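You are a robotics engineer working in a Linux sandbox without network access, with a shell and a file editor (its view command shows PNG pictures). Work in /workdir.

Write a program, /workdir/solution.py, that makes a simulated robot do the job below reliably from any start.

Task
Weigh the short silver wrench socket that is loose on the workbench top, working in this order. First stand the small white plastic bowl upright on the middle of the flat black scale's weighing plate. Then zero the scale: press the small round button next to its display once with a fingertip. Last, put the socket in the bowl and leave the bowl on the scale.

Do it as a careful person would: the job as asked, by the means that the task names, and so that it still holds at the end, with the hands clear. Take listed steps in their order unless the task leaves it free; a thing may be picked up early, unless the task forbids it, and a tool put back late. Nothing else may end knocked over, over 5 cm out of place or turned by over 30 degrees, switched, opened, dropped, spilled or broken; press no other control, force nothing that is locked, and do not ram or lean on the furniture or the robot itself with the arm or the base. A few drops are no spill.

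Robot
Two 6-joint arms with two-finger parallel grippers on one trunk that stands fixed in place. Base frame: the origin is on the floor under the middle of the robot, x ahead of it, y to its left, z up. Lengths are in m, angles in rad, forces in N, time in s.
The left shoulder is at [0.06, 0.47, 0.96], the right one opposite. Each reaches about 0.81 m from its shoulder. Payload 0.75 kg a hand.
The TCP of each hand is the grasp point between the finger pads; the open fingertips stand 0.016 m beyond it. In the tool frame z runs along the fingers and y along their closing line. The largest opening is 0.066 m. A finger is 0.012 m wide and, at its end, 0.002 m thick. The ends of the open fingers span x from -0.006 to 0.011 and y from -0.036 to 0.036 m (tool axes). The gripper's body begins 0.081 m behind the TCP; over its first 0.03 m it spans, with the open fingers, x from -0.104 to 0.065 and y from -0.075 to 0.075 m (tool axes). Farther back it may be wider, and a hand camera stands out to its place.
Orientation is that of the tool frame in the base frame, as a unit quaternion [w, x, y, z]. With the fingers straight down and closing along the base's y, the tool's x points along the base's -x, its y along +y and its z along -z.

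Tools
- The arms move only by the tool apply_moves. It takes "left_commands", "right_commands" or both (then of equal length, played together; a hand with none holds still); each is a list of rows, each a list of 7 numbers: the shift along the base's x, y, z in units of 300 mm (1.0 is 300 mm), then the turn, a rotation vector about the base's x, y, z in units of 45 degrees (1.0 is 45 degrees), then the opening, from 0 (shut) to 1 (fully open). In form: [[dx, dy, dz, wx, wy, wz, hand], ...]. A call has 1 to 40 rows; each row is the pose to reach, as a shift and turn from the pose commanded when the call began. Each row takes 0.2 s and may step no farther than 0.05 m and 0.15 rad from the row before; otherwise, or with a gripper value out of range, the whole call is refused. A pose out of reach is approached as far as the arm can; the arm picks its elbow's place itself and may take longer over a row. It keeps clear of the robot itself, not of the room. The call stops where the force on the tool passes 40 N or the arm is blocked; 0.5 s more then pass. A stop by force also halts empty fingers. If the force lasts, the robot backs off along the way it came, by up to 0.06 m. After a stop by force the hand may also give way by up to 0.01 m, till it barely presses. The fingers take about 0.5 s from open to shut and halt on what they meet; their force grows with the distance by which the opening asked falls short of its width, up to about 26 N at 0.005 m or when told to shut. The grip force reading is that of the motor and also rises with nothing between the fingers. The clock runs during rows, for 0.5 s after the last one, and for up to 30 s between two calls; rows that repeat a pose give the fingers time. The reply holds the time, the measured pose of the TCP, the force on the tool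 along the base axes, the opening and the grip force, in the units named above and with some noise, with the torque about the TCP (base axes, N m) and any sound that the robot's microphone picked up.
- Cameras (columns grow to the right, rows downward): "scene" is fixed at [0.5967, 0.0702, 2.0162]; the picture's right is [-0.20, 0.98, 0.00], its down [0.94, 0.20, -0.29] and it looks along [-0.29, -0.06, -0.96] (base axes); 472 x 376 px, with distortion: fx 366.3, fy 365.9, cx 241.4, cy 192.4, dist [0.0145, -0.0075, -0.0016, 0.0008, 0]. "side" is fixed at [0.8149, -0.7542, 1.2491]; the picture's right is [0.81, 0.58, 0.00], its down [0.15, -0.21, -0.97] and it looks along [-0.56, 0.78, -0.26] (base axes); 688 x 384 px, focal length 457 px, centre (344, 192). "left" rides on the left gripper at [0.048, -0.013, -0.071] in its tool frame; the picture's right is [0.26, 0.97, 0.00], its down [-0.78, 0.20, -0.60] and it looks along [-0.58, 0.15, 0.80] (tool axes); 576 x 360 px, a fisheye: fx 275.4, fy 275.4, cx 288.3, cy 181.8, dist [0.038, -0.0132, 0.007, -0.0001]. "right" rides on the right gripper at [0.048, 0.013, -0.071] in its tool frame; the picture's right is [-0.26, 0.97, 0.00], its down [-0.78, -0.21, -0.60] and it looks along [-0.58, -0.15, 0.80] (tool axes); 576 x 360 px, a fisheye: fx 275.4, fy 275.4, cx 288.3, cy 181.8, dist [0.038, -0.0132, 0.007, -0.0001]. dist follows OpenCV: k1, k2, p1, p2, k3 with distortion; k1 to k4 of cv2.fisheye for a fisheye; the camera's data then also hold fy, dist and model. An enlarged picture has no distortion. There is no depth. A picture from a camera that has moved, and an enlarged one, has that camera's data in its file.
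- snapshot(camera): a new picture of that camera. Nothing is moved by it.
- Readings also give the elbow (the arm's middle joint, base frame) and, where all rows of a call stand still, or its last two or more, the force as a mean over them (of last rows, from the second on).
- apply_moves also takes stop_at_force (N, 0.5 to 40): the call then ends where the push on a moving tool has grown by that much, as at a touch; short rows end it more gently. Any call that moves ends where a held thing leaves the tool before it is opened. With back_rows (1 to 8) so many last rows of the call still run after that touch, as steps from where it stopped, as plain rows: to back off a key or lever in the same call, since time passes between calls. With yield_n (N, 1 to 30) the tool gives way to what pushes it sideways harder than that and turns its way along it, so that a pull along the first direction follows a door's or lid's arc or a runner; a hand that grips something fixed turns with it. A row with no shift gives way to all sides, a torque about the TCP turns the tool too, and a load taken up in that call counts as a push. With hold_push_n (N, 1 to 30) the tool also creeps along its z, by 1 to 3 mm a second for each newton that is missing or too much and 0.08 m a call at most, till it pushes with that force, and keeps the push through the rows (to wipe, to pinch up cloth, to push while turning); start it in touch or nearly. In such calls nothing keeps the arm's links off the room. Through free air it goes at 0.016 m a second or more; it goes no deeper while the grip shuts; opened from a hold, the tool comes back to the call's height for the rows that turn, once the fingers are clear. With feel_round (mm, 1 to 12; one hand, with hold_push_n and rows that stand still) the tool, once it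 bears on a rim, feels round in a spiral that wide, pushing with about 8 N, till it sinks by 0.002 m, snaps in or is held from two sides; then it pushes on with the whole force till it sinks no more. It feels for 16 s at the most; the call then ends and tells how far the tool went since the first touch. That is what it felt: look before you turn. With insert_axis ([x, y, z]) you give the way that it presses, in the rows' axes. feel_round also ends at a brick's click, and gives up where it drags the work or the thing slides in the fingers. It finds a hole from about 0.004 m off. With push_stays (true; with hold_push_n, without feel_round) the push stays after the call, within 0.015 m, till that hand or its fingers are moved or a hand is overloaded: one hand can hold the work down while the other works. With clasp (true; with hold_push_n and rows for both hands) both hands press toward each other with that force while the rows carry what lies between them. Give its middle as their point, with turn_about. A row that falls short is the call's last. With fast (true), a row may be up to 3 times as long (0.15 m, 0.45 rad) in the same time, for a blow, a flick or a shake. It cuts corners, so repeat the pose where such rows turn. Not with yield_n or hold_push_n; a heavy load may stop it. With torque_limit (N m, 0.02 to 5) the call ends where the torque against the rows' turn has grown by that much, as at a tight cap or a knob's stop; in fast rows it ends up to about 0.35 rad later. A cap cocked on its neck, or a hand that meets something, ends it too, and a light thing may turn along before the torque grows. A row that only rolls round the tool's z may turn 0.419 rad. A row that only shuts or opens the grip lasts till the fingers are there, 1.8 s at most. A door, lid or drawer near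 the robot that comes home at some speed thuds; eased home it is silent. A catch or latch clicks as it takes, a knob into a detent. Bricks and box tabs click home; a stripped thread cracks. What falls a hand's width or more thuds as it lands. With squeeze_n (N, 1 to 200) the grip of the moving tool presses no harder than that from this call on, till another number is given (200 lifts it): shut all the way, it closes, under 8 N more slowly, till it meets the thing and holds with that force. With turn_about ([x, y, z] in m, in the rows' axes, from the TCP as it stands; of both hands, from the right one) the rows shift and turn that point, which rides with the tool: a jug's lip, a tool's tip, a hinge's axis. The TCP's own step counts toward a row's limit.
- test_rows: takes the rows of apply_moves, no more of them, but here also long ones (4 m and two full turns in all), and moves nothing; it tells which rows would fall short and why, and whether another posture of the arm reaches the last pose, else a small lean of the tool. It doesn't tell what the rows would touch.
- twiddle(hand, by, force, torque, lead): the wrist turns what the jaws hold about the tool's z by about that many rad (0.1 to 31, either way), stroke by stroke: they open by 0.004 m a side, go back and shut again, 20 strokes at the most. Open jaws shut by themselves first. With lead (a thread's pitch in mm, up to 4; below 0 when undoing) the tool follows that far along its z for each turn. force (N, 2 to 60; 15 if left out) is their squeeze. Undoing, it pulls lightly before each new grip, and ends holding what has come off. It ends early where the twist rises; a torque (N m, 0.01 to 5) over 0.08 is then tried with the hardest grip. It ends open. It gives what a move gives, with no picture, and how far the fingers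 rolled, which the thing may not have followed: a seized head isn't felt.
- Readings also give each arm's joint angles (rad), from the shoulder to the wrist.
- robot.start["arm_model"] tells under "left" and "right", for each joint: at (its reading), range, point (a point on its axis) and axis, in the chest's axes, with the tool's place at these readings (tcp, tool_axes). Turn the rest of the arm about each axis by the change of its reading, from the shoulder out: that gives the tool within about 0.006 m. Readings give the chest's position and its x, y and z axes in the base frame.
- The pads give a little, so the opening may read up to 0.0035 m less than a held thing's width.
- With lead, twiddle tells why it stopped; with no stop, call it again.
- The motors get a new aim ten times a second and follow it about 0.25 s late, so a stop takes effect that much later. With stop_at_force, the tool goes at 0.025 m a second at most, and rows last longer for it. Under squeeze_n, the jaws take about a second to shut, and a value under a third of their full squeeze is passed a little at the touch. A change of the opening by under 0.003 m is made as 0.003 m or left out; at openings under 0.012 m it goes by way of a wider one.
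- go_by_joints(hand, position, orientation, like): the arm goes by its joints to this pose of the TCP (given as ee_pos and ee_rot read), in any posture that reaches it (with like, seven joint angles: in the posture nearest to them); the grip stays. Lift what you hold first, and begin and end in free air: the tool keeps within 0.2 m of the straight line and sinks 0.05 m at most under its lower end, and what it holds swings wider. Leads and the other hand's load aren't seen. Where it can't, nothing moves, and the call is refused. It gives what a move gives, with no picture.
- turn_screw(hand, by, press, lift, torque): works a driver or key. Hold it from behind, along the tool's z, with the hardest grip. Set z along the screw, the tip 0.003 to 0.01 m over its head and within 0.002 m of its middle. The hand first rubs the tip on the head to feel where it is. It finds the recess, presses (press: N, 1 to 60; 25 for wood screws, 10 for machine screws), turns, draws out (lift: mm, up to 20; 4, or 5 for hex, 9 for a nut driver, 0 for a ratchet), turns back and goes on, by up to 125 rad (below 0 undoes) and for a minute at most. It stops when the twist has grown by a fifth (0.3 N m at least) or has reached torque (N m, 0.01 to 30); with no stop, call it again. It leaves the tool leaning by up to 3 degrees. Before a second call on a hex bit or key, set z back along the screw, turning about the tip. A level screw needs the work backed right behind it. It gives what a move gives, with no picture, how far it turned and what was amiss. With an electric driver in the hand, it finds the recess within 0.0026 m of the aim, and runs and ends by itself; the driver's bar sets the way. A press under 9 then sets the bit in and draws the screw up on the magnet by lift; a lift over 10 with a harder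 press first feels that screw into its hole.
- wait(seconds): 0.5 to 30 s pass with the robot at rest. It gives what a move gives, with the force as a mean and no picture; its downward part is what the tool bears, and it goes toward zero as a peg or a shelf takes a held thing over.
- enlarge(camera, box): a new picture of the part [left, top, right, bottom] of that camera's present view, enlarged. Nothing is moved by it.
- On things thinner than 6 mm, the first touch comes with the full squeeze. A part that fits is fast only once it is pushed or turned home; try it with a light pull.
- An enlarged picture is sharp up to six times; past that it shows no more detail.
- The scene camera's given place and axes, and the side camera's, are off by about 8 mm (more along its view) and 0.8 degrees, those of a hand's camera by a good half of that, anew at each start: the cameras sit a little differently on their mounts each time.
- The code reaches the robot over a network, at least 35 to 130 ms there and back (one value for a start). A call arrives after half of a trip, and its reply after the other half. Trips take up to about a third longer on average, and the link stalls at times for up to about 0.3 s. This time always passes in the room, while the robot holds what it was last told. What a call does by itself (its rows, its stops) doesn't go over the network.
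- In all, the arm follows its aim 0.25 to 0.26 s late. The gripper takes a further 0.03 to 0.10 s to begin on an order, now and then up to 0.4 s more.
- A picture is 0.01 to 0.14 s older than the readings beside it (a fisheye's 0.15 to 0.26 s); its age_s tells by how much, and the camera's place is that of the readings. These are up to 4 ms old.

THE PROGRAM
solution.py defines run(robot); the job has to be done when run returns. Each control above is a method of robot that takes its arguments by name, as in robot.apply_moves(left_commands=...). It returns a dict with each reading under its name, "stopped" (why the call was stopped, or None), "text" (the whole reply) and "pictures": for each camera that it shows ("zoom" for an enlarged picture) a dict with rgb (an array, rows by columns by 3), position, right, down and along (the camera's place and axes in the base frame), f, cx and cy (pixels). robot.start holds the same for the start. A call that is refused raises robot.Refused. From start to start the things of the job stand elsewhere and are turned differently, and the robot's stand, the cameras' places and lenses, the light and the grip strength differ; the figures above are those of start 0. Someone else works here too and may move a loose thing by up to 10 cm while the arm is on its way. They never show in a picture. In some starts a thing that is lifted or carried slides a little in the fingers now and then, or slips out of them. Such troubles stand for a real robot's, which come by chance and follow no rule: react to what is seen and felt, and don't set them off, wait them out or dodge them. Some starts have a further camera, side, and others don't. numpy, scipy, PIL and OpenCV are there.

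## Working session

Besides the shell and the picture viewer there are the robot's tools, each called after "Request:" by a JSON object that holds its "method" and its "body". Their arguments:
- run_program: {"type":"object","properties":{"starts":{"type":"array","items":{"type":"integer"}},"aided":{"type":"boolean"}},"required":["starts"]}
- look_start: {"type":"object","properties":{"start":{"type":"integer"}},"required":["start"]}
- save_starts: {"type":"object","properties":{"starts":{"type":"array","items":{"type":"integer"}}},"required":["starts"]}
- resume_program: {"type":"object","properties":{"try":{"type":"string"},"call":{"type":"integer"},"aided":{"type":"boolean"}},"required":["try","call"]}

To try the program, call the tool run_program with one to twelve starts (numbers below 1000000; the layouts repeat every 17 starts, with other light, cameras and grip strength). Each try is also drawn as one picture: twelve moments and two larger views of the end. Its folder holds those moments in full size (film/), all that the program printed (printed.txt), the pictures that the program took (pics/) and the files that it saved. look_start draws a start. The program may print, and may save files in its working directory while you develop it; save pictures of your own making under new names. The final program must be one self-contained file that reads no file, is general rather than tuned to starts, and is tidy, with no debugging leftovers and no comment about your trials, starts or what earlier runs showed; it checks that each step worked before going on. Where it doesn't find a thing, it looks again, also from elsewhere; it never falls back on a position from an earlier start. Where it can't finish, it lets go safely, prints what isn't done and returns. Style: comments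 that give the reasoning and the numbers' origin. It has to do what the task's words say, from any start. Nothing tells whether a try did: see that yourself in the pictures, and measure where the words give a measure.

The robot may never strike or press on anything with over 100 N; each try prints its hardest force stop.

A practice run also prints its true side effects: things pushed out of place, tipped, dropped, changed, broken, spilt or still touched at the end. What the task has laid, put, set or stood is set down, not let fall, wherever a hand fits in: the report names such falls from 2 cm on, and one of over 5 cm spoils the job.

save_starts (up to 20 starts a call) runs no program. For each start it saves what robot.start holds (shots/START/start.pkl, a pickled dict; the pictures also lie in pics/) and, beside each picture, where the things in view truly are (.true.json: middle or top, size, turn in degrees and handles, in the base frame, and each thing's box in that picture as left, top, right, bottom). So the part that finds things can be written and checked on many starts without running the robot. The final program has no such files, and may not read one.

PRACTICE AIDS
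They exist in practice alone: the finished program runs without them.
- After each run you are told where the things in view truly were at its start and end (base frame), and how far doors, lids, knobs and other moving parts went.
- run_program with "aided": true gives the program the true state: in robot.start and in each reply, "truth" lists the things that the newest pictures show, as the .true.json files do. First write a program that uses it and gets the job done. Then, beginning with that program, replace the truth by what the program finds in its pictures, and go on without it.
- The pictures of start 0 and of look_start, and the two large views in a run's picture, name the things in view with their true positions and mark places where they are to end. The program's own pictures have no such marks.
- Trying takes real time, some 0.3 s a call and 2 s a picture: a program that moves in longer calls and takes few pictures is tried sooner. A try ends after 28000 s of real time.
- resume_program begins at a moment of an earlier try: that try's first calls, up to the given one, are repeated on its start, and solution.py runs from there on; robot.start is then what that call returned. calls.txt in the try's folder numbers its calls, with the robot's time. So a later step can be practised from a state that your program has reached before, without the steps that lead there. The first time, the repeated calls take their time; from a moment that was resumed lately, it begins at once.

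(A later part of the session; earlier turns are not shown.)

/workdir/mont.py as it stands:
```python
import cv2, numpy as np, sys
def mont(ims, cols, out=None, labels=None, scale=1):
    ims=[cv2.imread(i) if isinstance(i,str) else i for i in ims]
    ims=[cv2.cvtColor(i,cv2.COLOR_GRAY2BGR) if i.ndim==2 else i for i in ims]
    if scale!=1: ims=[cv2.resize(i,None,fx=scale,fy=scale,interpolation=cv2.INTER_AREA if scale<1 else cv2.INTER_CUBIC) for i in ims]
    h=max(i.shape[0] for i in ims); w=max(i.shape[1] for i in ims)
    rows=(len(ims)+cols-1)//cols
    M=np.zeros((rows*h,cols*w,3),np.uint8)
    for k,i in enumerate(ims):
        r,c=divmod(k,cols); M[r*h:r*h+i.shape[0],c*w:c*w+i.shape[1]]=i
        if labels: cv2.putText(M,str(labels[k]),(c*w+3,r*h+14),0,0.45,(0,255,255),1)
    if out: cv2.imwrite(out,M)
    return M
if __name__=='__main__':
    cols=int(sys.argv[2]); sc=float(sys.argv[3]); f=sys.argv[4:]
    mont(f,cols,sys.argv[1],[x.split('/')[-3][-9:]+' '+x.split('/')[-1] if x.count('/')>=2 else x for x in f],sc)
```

Request:
{"method": "run_program", "body": {"starts": [1,6], "aided": true}}

```text
start 1: the program ran to its end; ended at 7 s after 9 calls; force stops 0; side effects: none; picture: runs/006_start1/film.png
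truly, at the start (base frame, m): plastic bowl middle [0.431, 0.132, 0.938], turned 100.0 degrees; parts scale pan top [0.488, -0.06, 0.918], turned -90.0 degrees; parts scale tare button middle [0.384, -0.115, 0.919], slid to -0.0 (shut 0.0, open 0.002); socket middle [0.532, -0.309, 0.92], turned 131.0 degrees; parts scale middle [0.47, -0.06, 0.909], turned -90.0 degrees; woodworking vise jaw middle [0.275, -0.32, 0.835], slid to 0.0 (shut -0.12, open 0.044); green mat middle [0.515, -0.36, 0.904], turned -90.0 degrees
truly, at the end (base frame, m): plastic bowl middle [0.431, 0.132, 0.938], turned 100.0 degrees; parts scale pan top [0.488, -0.06, 0.918], turned -90.0 degrees; parts scale tare button middle [0.384, -0.115, 0.919], slid to -0.0 (shut 0.0, open 0.002); socket middle [0.532, -0.309, 0.92], turned 131.0 degrees; pliers jaw middle [0.473, -0.573, 0.908], turned to 0.0 degrees (shut 0.0, open 28.0); combination pliers middle [0.475, -0.593, 0.908], turned -8.0 degrees; woodworking vise jaw middle [0.275, -0.32, 0.835], slid to 0.0 (shut -0.12, open 0.044); green mat middle [0.515, -0.36, 0.904], turned -90.0 degrees; woodworking vise handle middle [0.222, -0.324, 0.741], turned to 0.0 degrees (shut 0.0, open 360.0)
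truly, parts that move: parts scale tare button slides from 0 (shut) to 2 (open) mm: -0 at the start, -0 to -0 on the way, -0 at the end; woodworking vise jaw slides from -120 (shut) to 44 (open) mm: 0 at the start, 0 to 0 on the way, 0 at the end; pliers jaw turns from 0 (shut) to 28 (open) degrees: 0 at the start, 0 to 0 on the way, 0 at the end; woodworking vise handle turns from 0 (shut) to 360 (open) degrees: 0 at the start, 0 to 0 on the way, 0 at the end

start 6: the program ran to its end; ended at 4 s after 9 calls; force stops 0; side effects: none; picture: runs/006_start6/film.png
truly, at the start (base frame, m): plastic bowl middle [0.434, 0.258, 0.938], turned 94.0 degrees; parts scale pan top [0.488, 0.09, 0.918], turned -90.0 degrees; parts scale tare button middle [0.384, 0.035, 0.919], slid to -0.0 (shut 0.0, open 0.002); socket middle [0.474, -0.132, 0.92], turned 71.0 degrees; combination pliers middle [0.475, -0.443, 0.908], turned -8.0 degrees; pliers jaw middle [0.473, -0.423, 0.908], turned to 0.0 degrees (shut 0.0, open 28.0); parts scale middle [0.47, 0.09, 0.909], turned -90.0 degrees; green mat middle [0.515, -0.21, 0.904], turned -90.0 degrees; sandpaper sheet middle [0.612, -0.627, 0.903], its own corners [[0.482, -0.541, 0.903], [0.622, -0.783, 0.903], [0.743, -0.713, 0.903], [0.603, -0.471, 0.903]], 100% lying open; wooden lath middle [0.63, -0.61, 0.913], turned -78.0 degrees; woodworking vise jaw middle [0.275, -0.17, 0.835], slid to 0.0 (shut -0.12, open 0.044)
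truly, at the end (base frame, m): plastic bowl middle [0.434, 0.258, 0.938], turned 94.0 degrees; parts scale pan top [0.488, 0.09, 0.918], turned -90.0 degrees; parts scale tare button middle [0.384, 0.035, 0.919], slid to -0.0 (shut 0.0, open 0.002); socket middle [0.474, -0.132, 0.92], turned 71.0 degrees; pliers jaw middle [0.473, -0.423, 0.908], turned to 0.0 degrees (shut 0.0, open 28.0); combination pliers middle [0.475, -0.443, 0.908], turned -8.0 degrees; green mat middle [0.515, -0.21, 0.904], turned -90.0 degrees; woodworking vise jaw middle [0.275, -0.17, 0.835], slid to 0.0 (shut -0.12, open 0.044)
truly, parts that move: parts scale tare button slides from 0 (shut) to 2 (open) mm: -0 at the start, -0 to -0 on the way, -0 at the end; pliers jaw turns from 0 (shut) to 28 (open) degrees: 0 at the start, 0 to 0 on the way, 0 at the end; woodworking vise jaw slides from -120 (shut) to 44 (open) mm: 0 at the start, 0 to 0 on the way, 0 at the end
```

```bash
cd /workdir/dev && cat > cam0.py <<'E'
class Camera:
    def __init__(s,P):
        s.rgb=P['rgb']; s.pos=np.array(P['position'],float)
        U,_,Vt=np.linalg.svd(np.column_stack([P['right'],P['down'],P['along']])); s.R=U@Vt
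        s.f=np.array([P['f'],P.get('fy',P['f'])]); s.c=np.array([P['cx'],P['cy']]); s.model=P.get('model'); s.k=np.array(P.get('dist',[]))
    def project(s,X):
        v=(np.asarray(X)-s.pos)@s.R; z=np.maximum(v[...,2],1e-6); x,y=v[...,0]/z,v[...,1]/z; r2=x*x+y*y
        if s.model=='fisheye':
            r=np.sqrt(r2)+1e-12; t=np.arctan(r); k=s.k; g=t*(1+k[0]*t**2+k[1]*t**4+k[2]*t**6+k[3]*t**8)/r; x,y=x*g,y*g
        elif s.model=='radial':
            k=s.k; g=1+k[0]*r2+k[1]*r2**2+k[4]*r2**3
            x,y=x*g+2*k[2]*x*y+k[3]*(r2+2*x*x),y*g+k[2]*(r2+2*y*y)+2*k[3]*x*y
        return np.stack([x,y],-1)*s.f+s.c
    def plan(s,c,half,res):
        a=np.arange(-half,half+1e-9,res); X=np.stack([c[0]-a[:,None]+0*a,c[1]-a+0*a[:,None],np.full((len(a),len(a)),c[2])],-1)
        uv=s.project(X).astype(np.float32); return cv2.remap(s.rgb,uv[...,0],uv[...,1],cv2.INTER_CUBIC)
E
cat > an5.py <<'E'
from base0 import *
exec(open('cam0.py').read())
import sys; sys.path.insert(0,'..')
from mont import mont
ims=[]
for s in (1,6):
    V=pickle.load(open(f'../runs/006_start{s}/views.pkl','rb')); T=V['T']
    c=np.array(T['parts scale']['centre']);c[2]=0.918
    ims+=[Camera(V['scale']).plan(c,0.14,0.0006),Camera(V['bowl']).plan(np.array(T['plastic bowl']['centre'])+[0,0,0.038],0.084,0.00036),V['bowl_s']['rgb'][:,100:570]]
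mont([i[:,:,::-1].copy() for i in ims],3,'../m.png')
E
python3 an5.py
```

```text
(no output)
```

View /workdir/m.png

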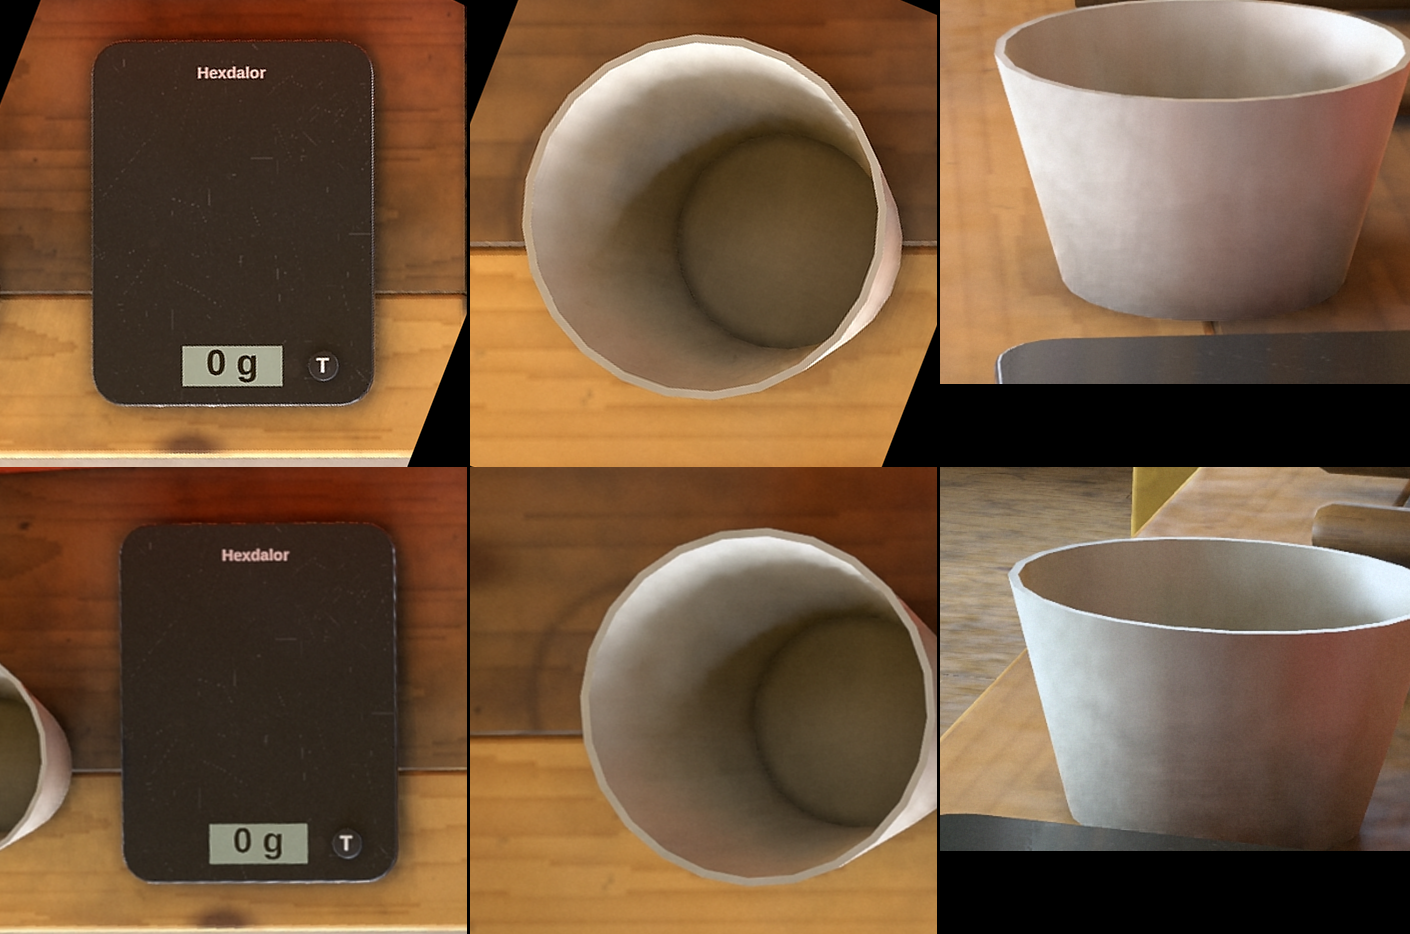

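```bash
cd /workdir/dev && cat > p1_geom.py <<'E'
import itertools

import cv2
import numpy as np
from scipy import ndimage
from scipy.spatial.transform import Rotation

# ----------------------------------------------------------------------------- geometry

UP = np.array([0.0, 0.0, 1.0])
DOWN = np.diag([-1.0, 1.0, -1.0])   # fingers straight down, closing along the base's y


def unit(v):
    v = np.asarray(v, float)
    return v / np.maximum(np.linalg.norm(v, axis=-1, keepdims=True), 1e-12)


def rot(vector):
    return Rotation.from_rotvec(vector).as_matrix()


def rot_vector(matrix):
    return Rotation.from_matrix(matrix).as_rotvec()


def rot_x(a):
    c, s = np.cos(a), np.sin(a)
    return np.array([[1, 0, 0], [0, c, -s], [0, s, c]])


def rot_y(a):
    c, s = np.cos(a), np.sin(a)
    return np.array([[c, 0, s], [0, 1, 0], [-s, 0, c]])


def rot_z(a):
    c, s = np.cos(a), np.sin(a)
    return np.array([[c, -s, 0], [s, c, 0], [0, 0, 1]])


def align(a, b):
    """The shortest turn that takes direction a to direction b."""
    axis = np.cross(unit(a), unit(b))
    return rot(unit(axis) * np.arctan2(np.linalg.norm(axis), unit(a) @ unit(b)))


def angle(a, b):
    return float(np.arccos(np.clip(unit(a) @ unit(b), -1, 1)))


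def bearing(v):
    return float(np.arctan2(v[1], v[0]))


def flat(v):
    return float(np.hypot(v[0], v[1]))


def leaning(heading, lean, roll=0.0):
    """Fingers pointing down and, by `lean`, toward `heading`; then rolled about themselves."""
    return rot_z(heading) @ rot_y(-lean) @ DOWN @ rot_z(roll)


class Pose:
    """A place p and axes R (columns)."""

    def __init__(self, p, R=None):
        self.p = np.array(p, float)
        self.R = np.eye(3) if R is None else np.array(R, float)

    def __matmul__(self, other):
        return Pose(self.at(other.p), self.R @ other.R)

    def at(self, points):
        return np.asarray(points, float) @ self.R.T + self.p

    def local(self, points):
        return (np.asarray(points, float) - self.p) @ self.R

    def inverse(self):
        return Pose(-self.p @ self.R, self.R.T)

    def shifted(self, by):
        return Pose(self.p + by, self.R)

    def toward(self, other, share):
        turn = rot(share * rot_vector(other.R @ self.R.T))
        return Pose(self.p + share * (other.p - self.p), turn @ self.R)


class Trouble(Exception):
    """A step that cannot be done or did not work."""

E
cat > p2_arm.py <<'E'

# ----------------------------------------------------------------------------- the arms

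FULL_OPENING = 0.066
ALONG_FOREARM = np.array([[0.0, 0, 1], [0, 1, 0], [-1, 0, 0]])  # tool axes with a straight wrist
# Half of each joint's dead band (rad; waist, shoulder, elbow, forearm, wrist pitch, wrist roll):
# friction holds a joint until its command is this far ahead. The shoulder's is worth over a
# centimetre at the tool, so every row is sent ahead by this much in the way the joint is to turn.
DEAD_BAND = np.array([0.002, 0.018, 0.009, 0.003, 0.005, 0.003])
SAG = np.array([0.0, -0.009, 0.008, 0.0, 0.0, 0.0])   # the bands' middles, under gravity


class Arm:
    """One arm. All poses given to it or taken from it are in the frame of the survey;
    `slip` and `skew` hold how the hand truly lies against what its motors read."""

    def __init__(self, robot, side):
        self.robot, self.side = robot, side
        model = robot.start["arm_model"][side]
        joints = np.array(model["point"])
        self.shoulder = joints[1] + robot.start["chest position"]
        self.upper = np.linalg.norm(joints[3] - joints[1])
        self.fore = np.linalg.norm(joints[5] - joints[3])
        self.reach = np.linalg.norm(np.array(model["tcp"]) - joints[5])
        self.shift, self.skew = np.zeros(3), np.eye(3)
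        self.sag, self.band = SAG.copy(), DEAD_BAND.copy()
        self.way = np.zeros(6)
        self.take(robot.start)
        self.command = self.read
        self.opening = self.width

    def take(self, reply):
        w, x, y, z = reply[self.side + "_ee_rot"]
        self.read = Pose(reply[self.side + "_ee_pos"], Rotation.from_quat([x, y, z, w]).as_matrix())
        self.width = reply[self.side + "_width"]
        self.force = np.array(reply[self.side + "_contact_force"])

    @property
    def pose(self):
        return self.to_true(self.read)

    def to_true(self, read):
        return Pose(read.p + self.shift, self.skew @ read.R)

    def to_read(self, pose):
        return Pose(pose.p - self.shift, self.skew.T @ pose.R)

    def inverse(self, read):
        """Waist, upper arm's elevation, elbow's bend and the three wrist angles (elbow up)."""
        wrist = read.p - self.reach * read.R[:, 2] - self.shoulder
        span = np.linalg.norm(wrist)
        waist = bearing(wrist)
        at_shoulder, at_wrist = (
            np.arccos(np.clip((a * a + span * span - b * b) / (2 * a * span), -1, 1))
            for a, b in ((self.upper, self.fore), (self.fore, self.upper)))
        rise, bend = np.arctan2(wrist[2], flat(wrist)) + at_shoulder, at_shoulder + at_wrist
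        m = (rot_z(waist) @ rot_y(bend - rise)).T @ read.R @ ALONG_FOREARM.T
        return np.array([waist, rise, bend, np.arctan2(m[1, 0], -m[2, 0]),
                         np.arccos(np.clip(m[0, 0], -1, 1)), np.arctan2(m[0, 1], m[0, 2])])

    def forward(self, q):
        upper, fore = rot_z(q[0]) @ rot_y(-q[1]), rot_z(q[0]) @ rot_y(q[2] - q[1])
        R = fore @ rot_x(q[3]) @ rot_y(q[4]) @ rot_x(q[5]) @ ALONG_FOREARM
        return Pose(self.shoulder + self.upper * upper[:, 0] + self.fore * fore[:, 0]
                    + self.reach * R[:, 2], R)

    def joints(self, pose):
        return self.inverse(self.to_read(pose))

    def reaches(self, pose, bend=0.3):
        """Within the joints' ranges with some room, and the elbow bent by `bend` at least."""
        q = self.joints(pose)
        return bool(bend <= q[2] < 2.3 and abs(q[3]) < 1.6 and 0.25 < q[4] < 2.1
                    and abs(q[5]) < 2.85)

    def follow(self, path, opening=None, hold=0, learn=True, **options):
        """Runs through joint values, a row each. Returns why it was stopped, or None."""
        if opening is not None:
            self.opening = opening
        first = turned = self.inverse(self.read)
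        goals = []
        for q in path:
            moves = np.abs(q - turned) > 0.002
            self.way = np.where(moves, np.sign(q - turned), self.way)
            turned = np.where(moves, q, turned)
            sent = q - self.sag + self.way * self.band
            sent[2] = max(sent[2], 0.08)
            goals.append(self.forward(sent))
        stopped = self.send(goals + goals[-1:] * hold, **options)
        if learn and not stopped:
            now = self.inverse(self.read)
            lag = now - self.inverse(self.command)
            surprise = np.where((now - first) * self.way > 0.003,
                                lag - (self.sag - self.way * self.band), 0.0)
            self.sag = np.clip(self.sag + surprise, -0.05, 0.05)
        return stopped

    def send(self, goals, **options):
        """Sends commanded poses as rows, in as many rows and calls as the limits need."""
        poses, last = [], self.command
        for goal in goals:
            parts = int(max(np.linalg.norm(goal.p - last.p) / 0.048,
                            np.linalg.norm(rot_vector(goal.R @ last.R.T)) / 0.14)) + 1
            poses += [last.toward(goal, (k + 1) / parts) for k in range(parts)]
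            last = goal
        grip = float(np.clip(self.opening / FULL_OPENING, 0, 1))
        while poses:
            rows = []
            while poses and len(rows) < 40:
                turn = rot_vector(poses[0].R @ self.command.R.T)
                if np.linalg.norm(turn) > 2.4:
                    break
                last = poses.pop(0)
                rows.append([*((last.p - self.command.p) / 0.3).tolist(),
                             *(turn / (np.pi / 4)).tolist(), grip])
            reply = self.robot.apply_moves(**{self.side + "_commands": rows}, **options)
            self.take(reply)
            if reply["stopped"]:
                self.command, self.way = self.read, np.zeros(6)
                return reply["stopped"]
            self.command = last
        return None

    def line(self, goal, step=0.015, **options):
        """Straight to a pose, by `step` metres a row."""
        start = self.pose
        rows = int(max(np.linalg.norm(goal.p - start.p) / step,
                       np.linalg.norm(rot_vector(goal.R @ start.R.T)) / (5 * step))) + 1
        return self.follow([self.joints(start.toward(goal, (k + 1) / rows)) for k in range(rows)],
                           **options)

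    def settle(self, goal, within=0.0015, tries=2, **options):
        """Takes out what the friction has left of the way to a pose."""
        for _ in range(tries):
            if np.linalg.norm(goal.p - self.pose.p) < within:
                break
            stopped = self.follow([self.joints(goal)], hold=1, **options)
            if stopped:
                return stopped
        return None

    def swing(self, q_goal, step=0.035, **options):
        """To joint values, all joints together, starting and ending gently."""
        q = self.inverse(self.read)
        poses = [self.forward(q + s * (q_goal - q)) for s in np.linspace(0, 1, 7)]
        rows = sum(max(np.linalg.norm(a.p - b.p) / step,
                       np.linalg.norm(rot_vector(a.R @ b.R.T)) / (3.2 * step))
                   for a, b in zip(poses, poses[1:]))
        t = np.linspace(0, 1, int(1.2 * rows) + 3)[1:]
        shares = t - 0.4 * np.sin(2 * np.pi * t) / (2 * np.pi)
        return self.follow([q + s * (q_goal - q) for s in shares], **options)

    def grip(self, opening, rows=1, **options):
        self.opening = opening
        return self.send([self.command] * rows, **options)

E
cat > e5.py <<'E'
import pickle
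LOG=[]; OUT=open('log.txt','w')
def say(*a): OUT.write(' '.join(str(x) for x in a)+'\n'); OUT.flush()
def pinch(bowl,phi,alpha,sgn,beta=np.radians(20),depth=0.018):
    n=np.array([np.cos(phi),np.sin(phi),0]); t=np.cross(UP,n)
    w=n*np.sin(beta)+UP*np.cos(beta); m=n*np.cos(beta)-UP*np.sin(beta)
    z=-w*np.cos(alpha)+t*np.sin(alpha); y=sgn*m; R=np.column_stack([np.cross(y,z),y,z])
    tip=bowl+n*(0.063-depth*0.28)+UP*(0.076-depth*0.96)
    return Pose(tip-R@[0.0025,0,0.016],R)
def run(robot):
    T={t['name']:t for t in robot.start['truth']}
    L,R=Arm(robot,'left'),Arm(robot,'right')
    def shot(tag,a,cams=('scene',),box=[108,0,468,360]):
        r=robot.wait(seconds=0.5); a.take(r); d={'tag':tag,'side':a.side,'read':(a.read.p,a.read.R),'width':a.width,'q':a.inverse(a.read),'force':a.force}
        r=robot.snapshot(camera=a.side); d['raw']=r['pictures'][a.side]; d['truth']=r.get('truth')
        if box: d['zoom']=robot.enlarge(camera=a.side,box=box)['pictures']['zoom']
        for c in cams:
            P=robot.start['pictures'][c]; v=a.pose.p-P['position']; z=v@P['along']; u=P['cx']+P['f']*(v@P['right'])/z; vv=P['cy']+P['f']*(v@P['down'])/z; h=0.15*P['f']/z
            H,W=P['rgb'].shape[:2]
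            r=robot.enlarge(camera=c,box=[int(max(0,u-h*W/H)),int(max(0,vv-h)),int(min(W,u+h*W/H)),int(min(H,vv+h))]); d[c]=r['pictures']['zoom']; d['truth']=r.get('truth')+d['truth']
        for t in d['truth']: T[t['name']]=t
        LOG.append(d); pickle.dump(LOG,open('log.pkl','wb'))
        say(tag,'w',a.width,'F',a.force,[(n,T[n]['centre'],T[n]['tilt']) for n in ('plastic bowl','socket')])
    def line(a,g,**k):
        s=a.line(g,**k); say('  line',s,((a.pose.p-g.p)*1e3).round(1),np.degrees(rot_vector(a.pose.R@g.R.T)).round(1),(a.sag*1e3).round())
    def swing(a,g,**k):
        s=a.swing(a.joints(g),**k); say('  swing',s,((a.pose.p-g.p)*1e3).round(1),np.degrees(rot_vector(a.pose.R@g.R.T)).round(1),(a.sag*1e3).round())
    def high(a,g):
        q=a.joints(g); q[1]+=0.2; q[4]+=0.2; a.swing(q)
    rest={a.side:Pose(a.shoulder+[0.2,0,0.2],DOWN) for a in (L,R)}
    for a in (L,R): swing(a,rest[a.side])
    bowl=np.array(T['plastic bowl']['centre'])-[0,0,0.038]; pan=np.array(T['parts scale pan']['top'])
    best=None
    for al in np.radians([0,10,-10,20,-20,30,-30,40,-40]):
      for sg in (1,-1):
        for ph in np.radians(np.arange(0,360,10)):
            g=pinch(bowl,ph,al,sg); h=pinch(pan+[0,0,0.02],ph,al,sg)
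            if L.reaches(g.shifted([0,0,0.04])) and L.reaches(h,0.25):
                c=abs(al)*3+0.1*abs(L.joints(h)[5])+0.3*abs(L.joints(h)[3])-1.0*g.R[2,0]
                if best is None or c<best[0]: best=(c,ph,al,sg)
    say(best); _,ph,al,sg=best
    g=pinch(bowl,ph,al,sg); hov=g.shifted(-0.07*g.R[:,2]); high(L,hov); swing(L,hov); shot('bowl70',L)
    bowl=np.array(T['plastic bowl']['centre'])-[0,0,0.038]; g=pinch(bowl,ph,al,sg)
    line(L,g.shifted(-0.04*g.R[:,2]),opening=0.05); shot('bowl40',L)
    line(L,g,step=0.01); shot('bowl0',L,()); L.grip(0,3); shot('bowlgrip',L,('side',))
    line(L,g.shifted([0,0,0.04]),step=0.01); shot('lifted',L,('scene','side'))
    line(L,pinch(pan+[0,0,0.02],ph,al,sg)); shot('over',L,('scene','side'))
    h=pinch(pan-[0,0,0.003],ph,al,sg); line(L,h,step=0.005); shot('down',L,('side',)); L.grip(0.03,2)
    line(L,h.shifted(-0.06*h.R[:,2])); shot('left',L); high(L,L.pose); swing(L,rest['left'])
    b=np.array(T['parts scale tare button']['handles'][0]); az=bearing(b-R.shoulder)
    Rb=leaning(az,np.radians(15),az); g=Pose(b-Rb@[0.0025,0,0.016],Rb)
    high(R,g.shifted([0,0,0.06])); swing(R,g.shifted([0,0,0.06])); shot('btn60open',R,()); R.grip(0); shot('btn60',R,())
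    line(R,g.shifted([0,0,0.02]),step=0.01); shot('btn20',R,('side',))
    for dz in (0.004,0,-0.004,-0.008):
        line(R,g.shifted([0,0,dz]),step=0.004,learn=dz>0); r=robot.snapshot(camera='right'); say(dz,R.force,[t['now'] for t in r['truth'] if 'tare' in t['name']])
    shot('pressed',R,('side',)); line(R,g.shifted([0,0,0.05])); shot('after',R)
    s=np.array(T['socket']['centre']); az=bearing(s-R.shoulder); D=flat(pan-R.shoulder); th=np.radians(np.interp(D,[0.56,0.6,0.63,0.668,0.705],[15,15,22,34,40]))
    Rs=leaning(az,th); g=Pose(s+[0,0,0.003]-Rs@[0.0025,0,0.011],Rs)
    high(R,R.pose); high(R,g); swing(R,g.shifted([0,0,0.07]-0.02*Rs[:,2]),opening=0.066); shot('sock90',R,box=[188,30,388,230])
    s=np.array(T['socket']['centre']); g=Pose(s+[0,0,0.003]-Rs@[0.0025,0,0.011],Rs)
    line(R,g.shifted(-0.04*Rs[:,2])); shot('sock40',R,(),box=[188,30,388,230]); line(R,g,step=0.01); shot('sock0',R,('side',),box=[188,30,388,230]); R.grip(0,3)
    line(R,g.shifted([0,0,0.05]-0.03*Rs[:,2])); shot('socklift',R,(),box=[188,30,388,230]); high(R,R.pose)
    bowl=np.array(T['plastic bowl']['centre'])-[0,0,0.038]; az=bearing(bowl-R.shoulder); Rs=leaning(az,th)
    fall=np.interp(D,[0.6,0.63,0.668,0.705],[0.002,0.006,0.026,0.04])
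    g=Pose(bowl+[0.015*np.cos(az),0.015*np.sin(az),0.004+0.017+fall]-Rs@[0.0025,0,0.011],Rs)
    hov=g.shifted(-(0.085-fall)/np.cos(th)*Rs[:,2]+[0,0,0.005]); high(R,hov); swing(R,hov); shot('hover',R)
    line(R,g,step=0.008); shot('inside',R,('scene','side')); R.grip(0.034,2); line(R,hov); shot('out',R); high(R,R.pose); swing(R,rest['right'])
E
cat p1_geom.py p2_arm.py e5.py > ../solution.py
```

```text
(no output)
```

Request:
{"method": "run_program", "body": {"starts": [0,5], "aided": true}}

```text
start 0: the program ran to its end; ended at 94 s after 120 calls; force stops 0; side effects: none; picture: runs/007_start0/film.png
truly, at the start (base frame, m): plastic bowl middle [0.417, 0.069, 0.938], turned -72.0 degrees; parts scale pan top [0.488, -0.11, 0.918], turned -90.0 degrees; parts scale tare button middle [0.384, -0.165, 0.919], slid to -0.0 (shut 0.0, open 0.002); socket middle [0.533, -0.36, 0.92], turned 90.0 degrees; parts scale middle [0.47, -0.11, 0.909], turned -90.0 degrees; woodworking vise jaw middle [0.275, -0.37, 0.835], slid to 0.0 (shut -0.12, open 0.044); green mat middle [0.515, -0.41, 0.904], turned -90.0 degrees; ball-peen hammer middle [0.568, 0.425, 0.913], turned -6.0 degrees
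truly, at the end (base frame, m): plastic bowl middle [0.487, -0.105, 0.956], turned -63.0 degrees; parts scale pan top [0.488, -0.11, 0.918], turned -90.0 degrees; parts scale tare button middle [0.384, -0.165, 0.919], slid to -0.0 (shut 0.0, open 0.002); socket middle [0.499, -0.096, 0.936], turned 119.0 degrees; woodworking vise jaw middle [0.275, -0.37, 0.835], slid to 0.0 (shut -0.12, open 0.044); pliers jaw middle [0.473, -0.623, 0.908], turned to 0.0 degrees (shut 0.0, open 28.0); green mat middle [0.515, -0.41, 0.904], turned -90.0 degrees; combination pliers middle [0.475, -0.643, 0.908], turned -8.0 degrees; woodworking vise handle middle [0.222, -0.374, 0.741], turned to 0.0 degrees (shut 0.0, open 360.0)
truly, parts that move: parts scale tare button slides from 0 (shut) to 2 (open) mm: -0 at the start, -0 to 2 on the way, -0 at the end; woodworking vise jaw slides from -120 (shut) to 44 (open) mm: 0 at the start, 0 to 0 on the way, 0 at the end; pliers jaw turns from 0 (shut) to 28 (open) degrees: 0 at the start, 0 to 0 on the way, 0 at the end; woodworking vise handle turns from 0 (shut) to 360 (open) degrees: 0 at the start, 0 to 0 on the way, 0 at the end; right top bench drawer slides from 0 (shut) to 451 (open) mm: 0 at the start, 0 to 0 on the way, 0 at the end

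start 5: the program ran to its end; ended at 107 s after 122 calls; force stops 0; side effects: none; picture: runs/007_start5/film.png
truly, at the start (base frame, m): plastic bowl middle [0.477, 0.134, 0.938], turned 83.0 degrees; parts scale pan top [0.538, -0.06, 0.918], turned -90.0 degrees; parts scale tare button middle [0.434, -0.115, 0.919], slid to -0.0 (shut 0.0, open 0.002); socket middle [0.613, -0.349, 0.92], turned -170.0 degrees; parts scale middle [0.52, -0.06, 0.909], turned -90.0 degrees; woodworking vise jaw middle [0.325, -0.32, 0.835], slid to 0.0 (shut -0.12, open 0.044)
truly, at the end (base frame, m): plastic bowl middle [0.529, -0.07, 0.956], turned 80.0 degrees; parts scale pan top [0.538, -0.06, 0.918], turned -90.0 degrees; parts scale tare button middle [0.434, -0.115, 0.919], slid to -0.0 (shut 0.0, open 0.002); socket middle [0.54, -0.058, 0.936], turned -139.0 degrees; woodworking vise jaw middle [0.325, -0.32, 0.835], slid to 0.0 (shut -0.12, open 0.044); pliers jaw middle [0.523, -0.573, 0.908], turned to 0.0 degrees (shut 0.0, open 28.0); combination pliers middle [0.525, -0.593, 0.908], turned -8.0 degrees; green mat middle [0.565, -0.36, 0.904], turned -90.0 degrees
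truly, parts that move: parts scale tare button slides from 0 (shut) to 2 (open) mm: -0 at the start, -0 to 2 on the way, -0 at the end; woodworking vise jaw slides from -120 (shut) to 44 (open) mm: 0 at the start, 0 to 0 on the way, 0 at the end; pliers jaw turns from 0 (shut) to 28 (open) degrees: 0 at the start, 0 to 0 on the way, 0 at the end; right top bench drawer slides from 0 (shut) to 451 (open) mm: 0 at the start, 0 to 0 on the way, 0 at the end; woodworking vise handle turns from 0 (shut) to 360 (open) degrees: 0 at the start, 0 to 0 on the way, 0 at the end
```

```bash
cd /workdir/dev; cut -c1-170 ../runs/007_start0/log.txt | sed 's/np.float64//g; s/plastic //; s/  */ /g'; cat > view.py <<'E'
import pickle,sys,numpy as np
sys.path.insert(0,'..')
from mont import mont
L=pickle.load(open(sys.argv[1]+'/log.pkl','rb')); key=sys.argv[2]; sc=float(sys.argv[3]); cols=int(sys.argv[4]); tags=sys.argv[5:]
S=[d for d in L if key in d and (not tags or d['tag'] in tags)]
mont([d[key]['rgb'][:,:,::-1].copy() for d in S],cols,'../m.png',[d['tag'] for d in S],sc)
E
python3 view.py ../runs/007_start0 raw 0.66 4
```

```text
 swing None [-2.7 1. 5. ] [ 0.1 -1. 0.3] [ 0. 4. -0. 2. 4. -2.]
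 swing None [-0.6 -0.9 6. ] [ 0.9 -1. 0. ] [-21. -3. -9. 0. 0. -15.]
((1.3557990137899913), (3.141592653589793), (0.5235987755982988), 1)
 swing None [-0.5 0.4 1.4] [-0.3 -0.3 0.2] [ -3. -17. -4. 18. 21. -18.]
bowl70 w 0.0659 F [-0.3 -1.6 6.4] [('bowl', [0.417, 0.069, 0.938], 0), ('socket', [0.533, -0.36, 0.92], 0)]
 line None [-0.5 -1.1 0.7] [ 0.1 -0.3 0.1] [ -9. -16. -6. 18. 19. -18.]
bowl40 w 0.05 F [-7.5 10.7 -1.1] [('bowl', [0.417, 0.069, 0.938], 0), ('socket', [0.533, -0.36, 0.92], 0)]
 line None [1.1 1.9 0. ] [ 0.2 -0.1 0.4] [ -9. -14. -4. 29. 21. -28.]
bowl0 w 0.05 F [-7.8 10.2 -0.7] [('bowl', [0.417, 0.069, 0.938], 0), ('socket', [0.533, -0.36, 0.92], 0)]
bowlgrip w 0.0043 F [-5. 7.6 0.8] [('bowl', [0.42, 0.077, 0.942], 5), ('socket', [0.533, -0.36, 0.92], 0)]
 line None [ 0.8 -0.8 -1.3] [0.3 0.2 0.1] [ -9. -21. -11. 32. 27. -31.]
lifted w 0.0043 F [ 0.1 -1.1 -9.1] [('bowl', [0.419, 0.075, 0.98], 5), ('socket', [0.533, -0.36, 0.92], 0)]
 line None [ 1.2 -1.1 -1.8] [-0.1 0.4 -0.9] [ -3. -40. -41. 12. 41. -10.]
over w 0.0043 F [-13.4 21. -5.7] [('bowl', [0.488, -0.106, 0.975], 4), ('socket', [0.533, -0.36, 0.92], 0)]
 line None [-1.2 -0.2 2.1] [-0.1 -0.3 -0.3] [ -5. -32. -32. 13. 35. -6.]
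down w 0.0043 F [ 17.5 -26.3 7.3] [('bowl', [0.487, -0.105, 0.96], 5), ('socket', [0.533, -0.36, 0.92], 0)]
 line None [ 0.1 1.1 -10.7] [0.7 0.9 0.1] [ -2. -38. -14. 6. 29. -5.]
left w 0.0302 F [ 12.1 -19.8 1.8] [('bowl', [0.487, -0.105, 0.956], 0), ('socket', [0.533, -0.36, 0.92], 0)]
 swing None [-3.6 0. 5.8] [-0.1 -3.8 -0.3] [ 1. 7. 6. 4. -3. 3.]
 swing None [-0.8 1.3 -1.2] [ 0.1 -0.4 0.3] [ 3. -4. -1. 0. -5. -2.]
btn60open w 0.0659 F [-3.9 -2.8 2.1] [('bowl', [0.487, -0.105, 0.956], 0), ('socket', [0.533, -0.36, 0.92], 0)]
btn60 w 0.0 F [-2.9 -2.5 1.9] [('bowl', [0.487, -0.105, 0.956], 0), ('socket', [0.533, -0.36, 0.92], 0)]
 line None [-1.6 -4.7 -4.5] [-0.4 0.4 -0.2] [ -2. 0. 19. 0. -12. -3.]
btn20 w 0.0 F [0. 0.3 5.3] [('bowl', [0.487, -0.105, 0.956], 0), ('socket', [0.533, -0.36, 0.92], 0)]
 line None [ 0.1 -1. -0.5] [-0.2 0.2 0. ] [-2. -1. 18. 0. -7. -3.]
0.004 [1.4 1.8 6.9] [-0.0]
 line None [ 0.3 -0.4 0.4] [ 0.1 -0.1 -0.1] [-2. -1. 18. 0. -7. -3.]
0 [2.4 0.9 7.7] [0.0012]
 line None [ 0.5 -0.3 3.2] [ 0.3 -0.2 0. ] [-2. -1. 18. 0. -7. -3.]
-0.004 [ 4.6 2.6 14.6] [0.002]
 line None [0.9 0.1 7.2] [ 0.4 -0.4 -0.1] [-2. -1. 18. 0. -7. -3.]
-0.008 [ 2.9 1.7 21. ] [0.002]
pressed w 0.0 F [ 2.7 1.2 20.3] [('bowl', [0.487, -0.105, 0.956], 0), ('socket', [0.533, -0.36, 0.92], 0)]
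 line None [-0.5 0.1 1.4] [-0. -0.1 -0.1] [-0. 1. 17. -3. -4. 2.]
after w 0.0 F [ 1. 0. -8.5] [('bowl', [0.487, -0.105, 0.956], 0), ('socket', [0.533, -0.36, 0.92], 0)]
 swing None [-1. -2.8 0. ] [ 0. 0.1 -0.1] [ -4. -1. 16. 19. -3. -16.]
sock90 w 0.0659 F [-16.2 -3.7 -5.3] [('bowl', [0.487, -0.105, 0.956], 0), ('socket', [0.533, -0.36, 0.92], 0)]
 line None [ 1. -2.4 -0.4] [-0.5 0.1 -0.1] [ -7. -5. 11. 12. 3. -16.]
sock40 w 0.0659 F [ 2.8 -0.3 7. ] [('bowl', [0.487, -0.105, 0.956], 0), ('socket', [0.533, -0.36, 0.92], 0)]
 line None [-0.5 1. -0.4] [ 0.1 -0. -0.1] [ -5. -4. 14. 14. -0. -16.]
sock0 w 0.0659 F [1.9 0.4 6.3] [('bowl', [0.487, -0.105, 0.956], 0), ('socket', [0.533, -0.36, 0.92], 0)]
 line None [ 1. 1. -3.3] [ 0.4 0.2 -0.2] [ -5. -11. 14. 14. -5. -16.]
socklift w 0.0259 F [ 1.3 1.3 -8.9] [('bowl', [0.487, -0.105, 0.956], 0), ('socket', [0.527, -0.36, 0.999], 1)]
 swing None [ 0.5 -1.8 -3.4] [ 0.1 -0.4 0.2] [ -4. -2. 33. 9. -17. -9.]
hover w 0.0259 F [2.4 3.8 6.6] [('bowl', [0.487, -0.105, 0.956], 0), ('socket', [0.482, -0.11, 1.022], 0)]
 line None [-0.2 -1.2 -0.4] [-0.2 0.1 -0.2] [ -4. -1. 35. 9. -15. -7.]
inside w 0.0259 F [3.8 1.9 4.4] [('bowl', [0.487, -0.105, 0.956], 0), ('socket', [0.499, -0.096, 0.938], 1)]
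 line None [ 2.7 1.4 -3. ] [-0.2 0.5 -0. ] [ -4. -23. 5. 12. 1. -8.]
out w 0.0338 F [ 0.2 1.1 -9.3] [('bowl', [0.487, -0.105, 0.956], 0), ('socket', [0.499, -0.096, 0.936], 0)]
 swing None [-4. -3.3 7.7] [ 0. -1.3 -0.6] [-21. 6. -11. 12. 14. -15.]
```

View /workdir/m.png

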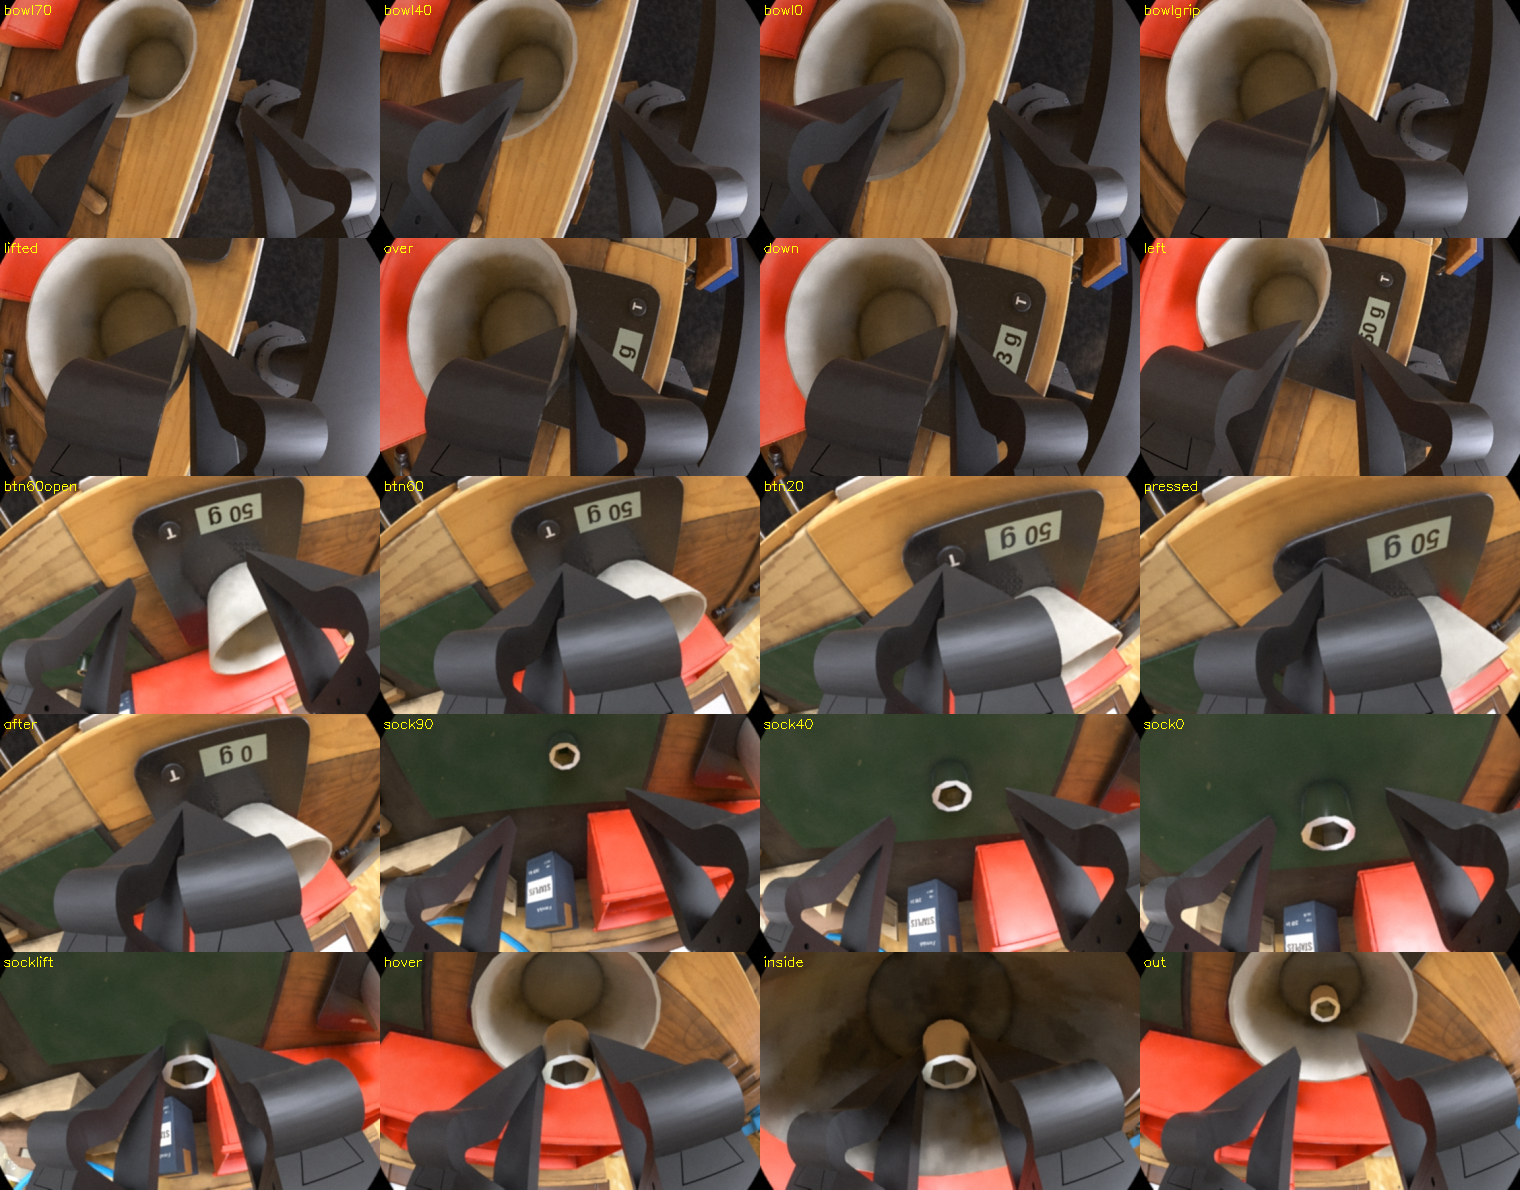

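```bash
cd /workdir/dev; grep -v -e line -e swing ../runs/007_start5/log.txt | cut -c1-150 | sed 's/np.float64//g; s/plastic //; s/  */ /g' | head -30; python3 - <<'E'
import pickle,sys
sys.path.insert(0,'..')
from mont import mont
import cv2
ims=[];lab=[]
for s in (0,5):
    L=pickle.load(open(f'../runs/007_start{s}/log.pkl','rb'))
    for tag,key in (('over','scene'),('over','side'),('inside','scene'),('inside','side')):
        d=[d for d in L if d['tag']==tag][0]; im=d[key]['rgb'][:,:,::-1]; h,w=im.shape[:2]; ims.append(cv2.resize(im[:,(w-h)//2:(w+h)//2],(376,376))); lab.append(f'{s} {tag}')
L=pickle.load(open(f'../runs/007_start5/log.pkl','rb'))
for tag in ('bowl40','over','sock40','hover'):
    d=[d for d in L if d['tag']==tag][0]; ims.append(cv2.resize(d['zoom']['rgb'][:,:,::-1],(376,376),interpolation=cv2.INTER_AREA)); lab.append(tag)
mont(ims,4,'../m.png',lab)
E
```

```text
((1.3586641158982906), (1.3962634015954636), (-0.5235987755982988), -1)
bowl70 w 0.0661 F [ 0.5 -1.3 7.4] [('bowl', [0.551, 0.083, 0.938], 0), ('socket', [0.613, -0.349, 0.92], 0)]
bowl40 w 0.0502 F [-3.9 2.5 1.4] [('bowl', [0.551, 0.083, 0.938], 0), ('socket', [0.613, -0.349, 0.92], 0)]
bowl0 w 0.0502 F [-14.7 9.8 -0.9] [('bowl', [0.551, 0.083, 0.938], 0), ('socket', [0.613, -0.349, 0.92], 0)]
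bowlgrip w 0.0049 F [-6. 4.6 1.8] [('bowl', [0.545, 0.074, 0.945], 7), ('socket', [0.613, -0.349, 0.92], 0)]
lifted w 0.0049 F [ 1.6 0. -8.4] [('bowl', [0.546, 0.074, 0.981], 6), ('socket', [0.613, -0.349, 0.92], 0)]
over w 0.0049 F [-21.6 22.9 -7.4] [('bowl', [0.53, -0.072, 0.986], 7), ('socket', [0.613, -0.349, 0.92], 0)]
down w 0.0049 F [ 21.7 -20.9 6.3] [('bowl', [0.528, -0.068, 0.961], 7), ('socket', [0.613, -0.349, 0.92], 0)]
left w 0.0296 F [ 21.2 -21. 5.9] [('bowl', [0.529, -0.07, 0.956], 0), ('socket', [0.613, -0.349, 0.92], 0)]
btn60open w 0.0661 F [-5.5 -3.2 1.1] [('bowl', [0.529, -0.07, 0.956], 0), ('socket', [0.613, -0.349, 0.92], 0)]
btn60 w 0.0 F [-10.8 -9.8 -3.7] [('bowl', [0.529, -0.07, 0.956], 0), ('socket', [0.613, -0.349, 0.92], 0)]
btn20 w 0.0 F [0.1 1.3 5. ] [('bowl', [0.529, -0.07, 0.956], 0), ('socket', [0.613, -0.349, 0.92], 0)]
0.004 [2.1 0.9 5. ] [-0.0]
0 [3.2 2.2 7. ] [0.0003]
-0.004 [ 5.9 4.6 11. ] [0.002]
-0.008 [ 5.4 4. 17.2] [0.002]
pressed w 0.0 F [ 5.2 3.4 16.3] [('bowl', [0.529, -0.07, 0.956], 0), ('socket', [0.613, -0.349, 0.92], 0)]
after w 0.0 F [-3.3 -1.7 -8.3] [('bowl', [0.529, -0.07, 0.956], 0), ('socket', [0.613, -0.349, 0.92], 0)]
sock90 w 0.0654 F [-15.9 -4.1 -5.6] [('bowl', [0.529, -0.07, 0.956], 0), ('socket', [0.613, -0.349, 0.92], 0)]
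sock40 w 0.0654 F [16.7 2.6 0.1] [('bowl', [0.529, -0.07, 0.956], 0), ('socket', [0.613, -0.349, 0.92], 0)]
sock0 w 0.0654 F [-17.3 -4.3 0.4] [('bowl', [0.529, -0.07, 0.956], 0), ('socket', [0.613, -0.349, 0.92], 0)]
socklift w 0.0251 F [ 0.6 -0.1 -8.7] [('bowl', [0.529, -0.07, 0.956], 0), ('socket', [0.603, -0.349, 0.995], 2)]
hover w 0.0251 F [-9.6 -8.7 -2.6] [('bowl', [0.529, -0.07, 0.956], 0), ('socket', [0.51, -0.078, 1.02], 2)]
inside w 0.0251 F [-20.1 -17.3 -3.9] [('bowl', [0.529, -0.07, 0.956], 0), ('socket', [0.539, -0.058, 0.941], 2)]
out w 0.0338 F [12.3 11.1 0.5] [('bowl', [0.529, -0.07, 0.956], 0), ('socket', [0.54, -0.058, 0.936], 0)]
```

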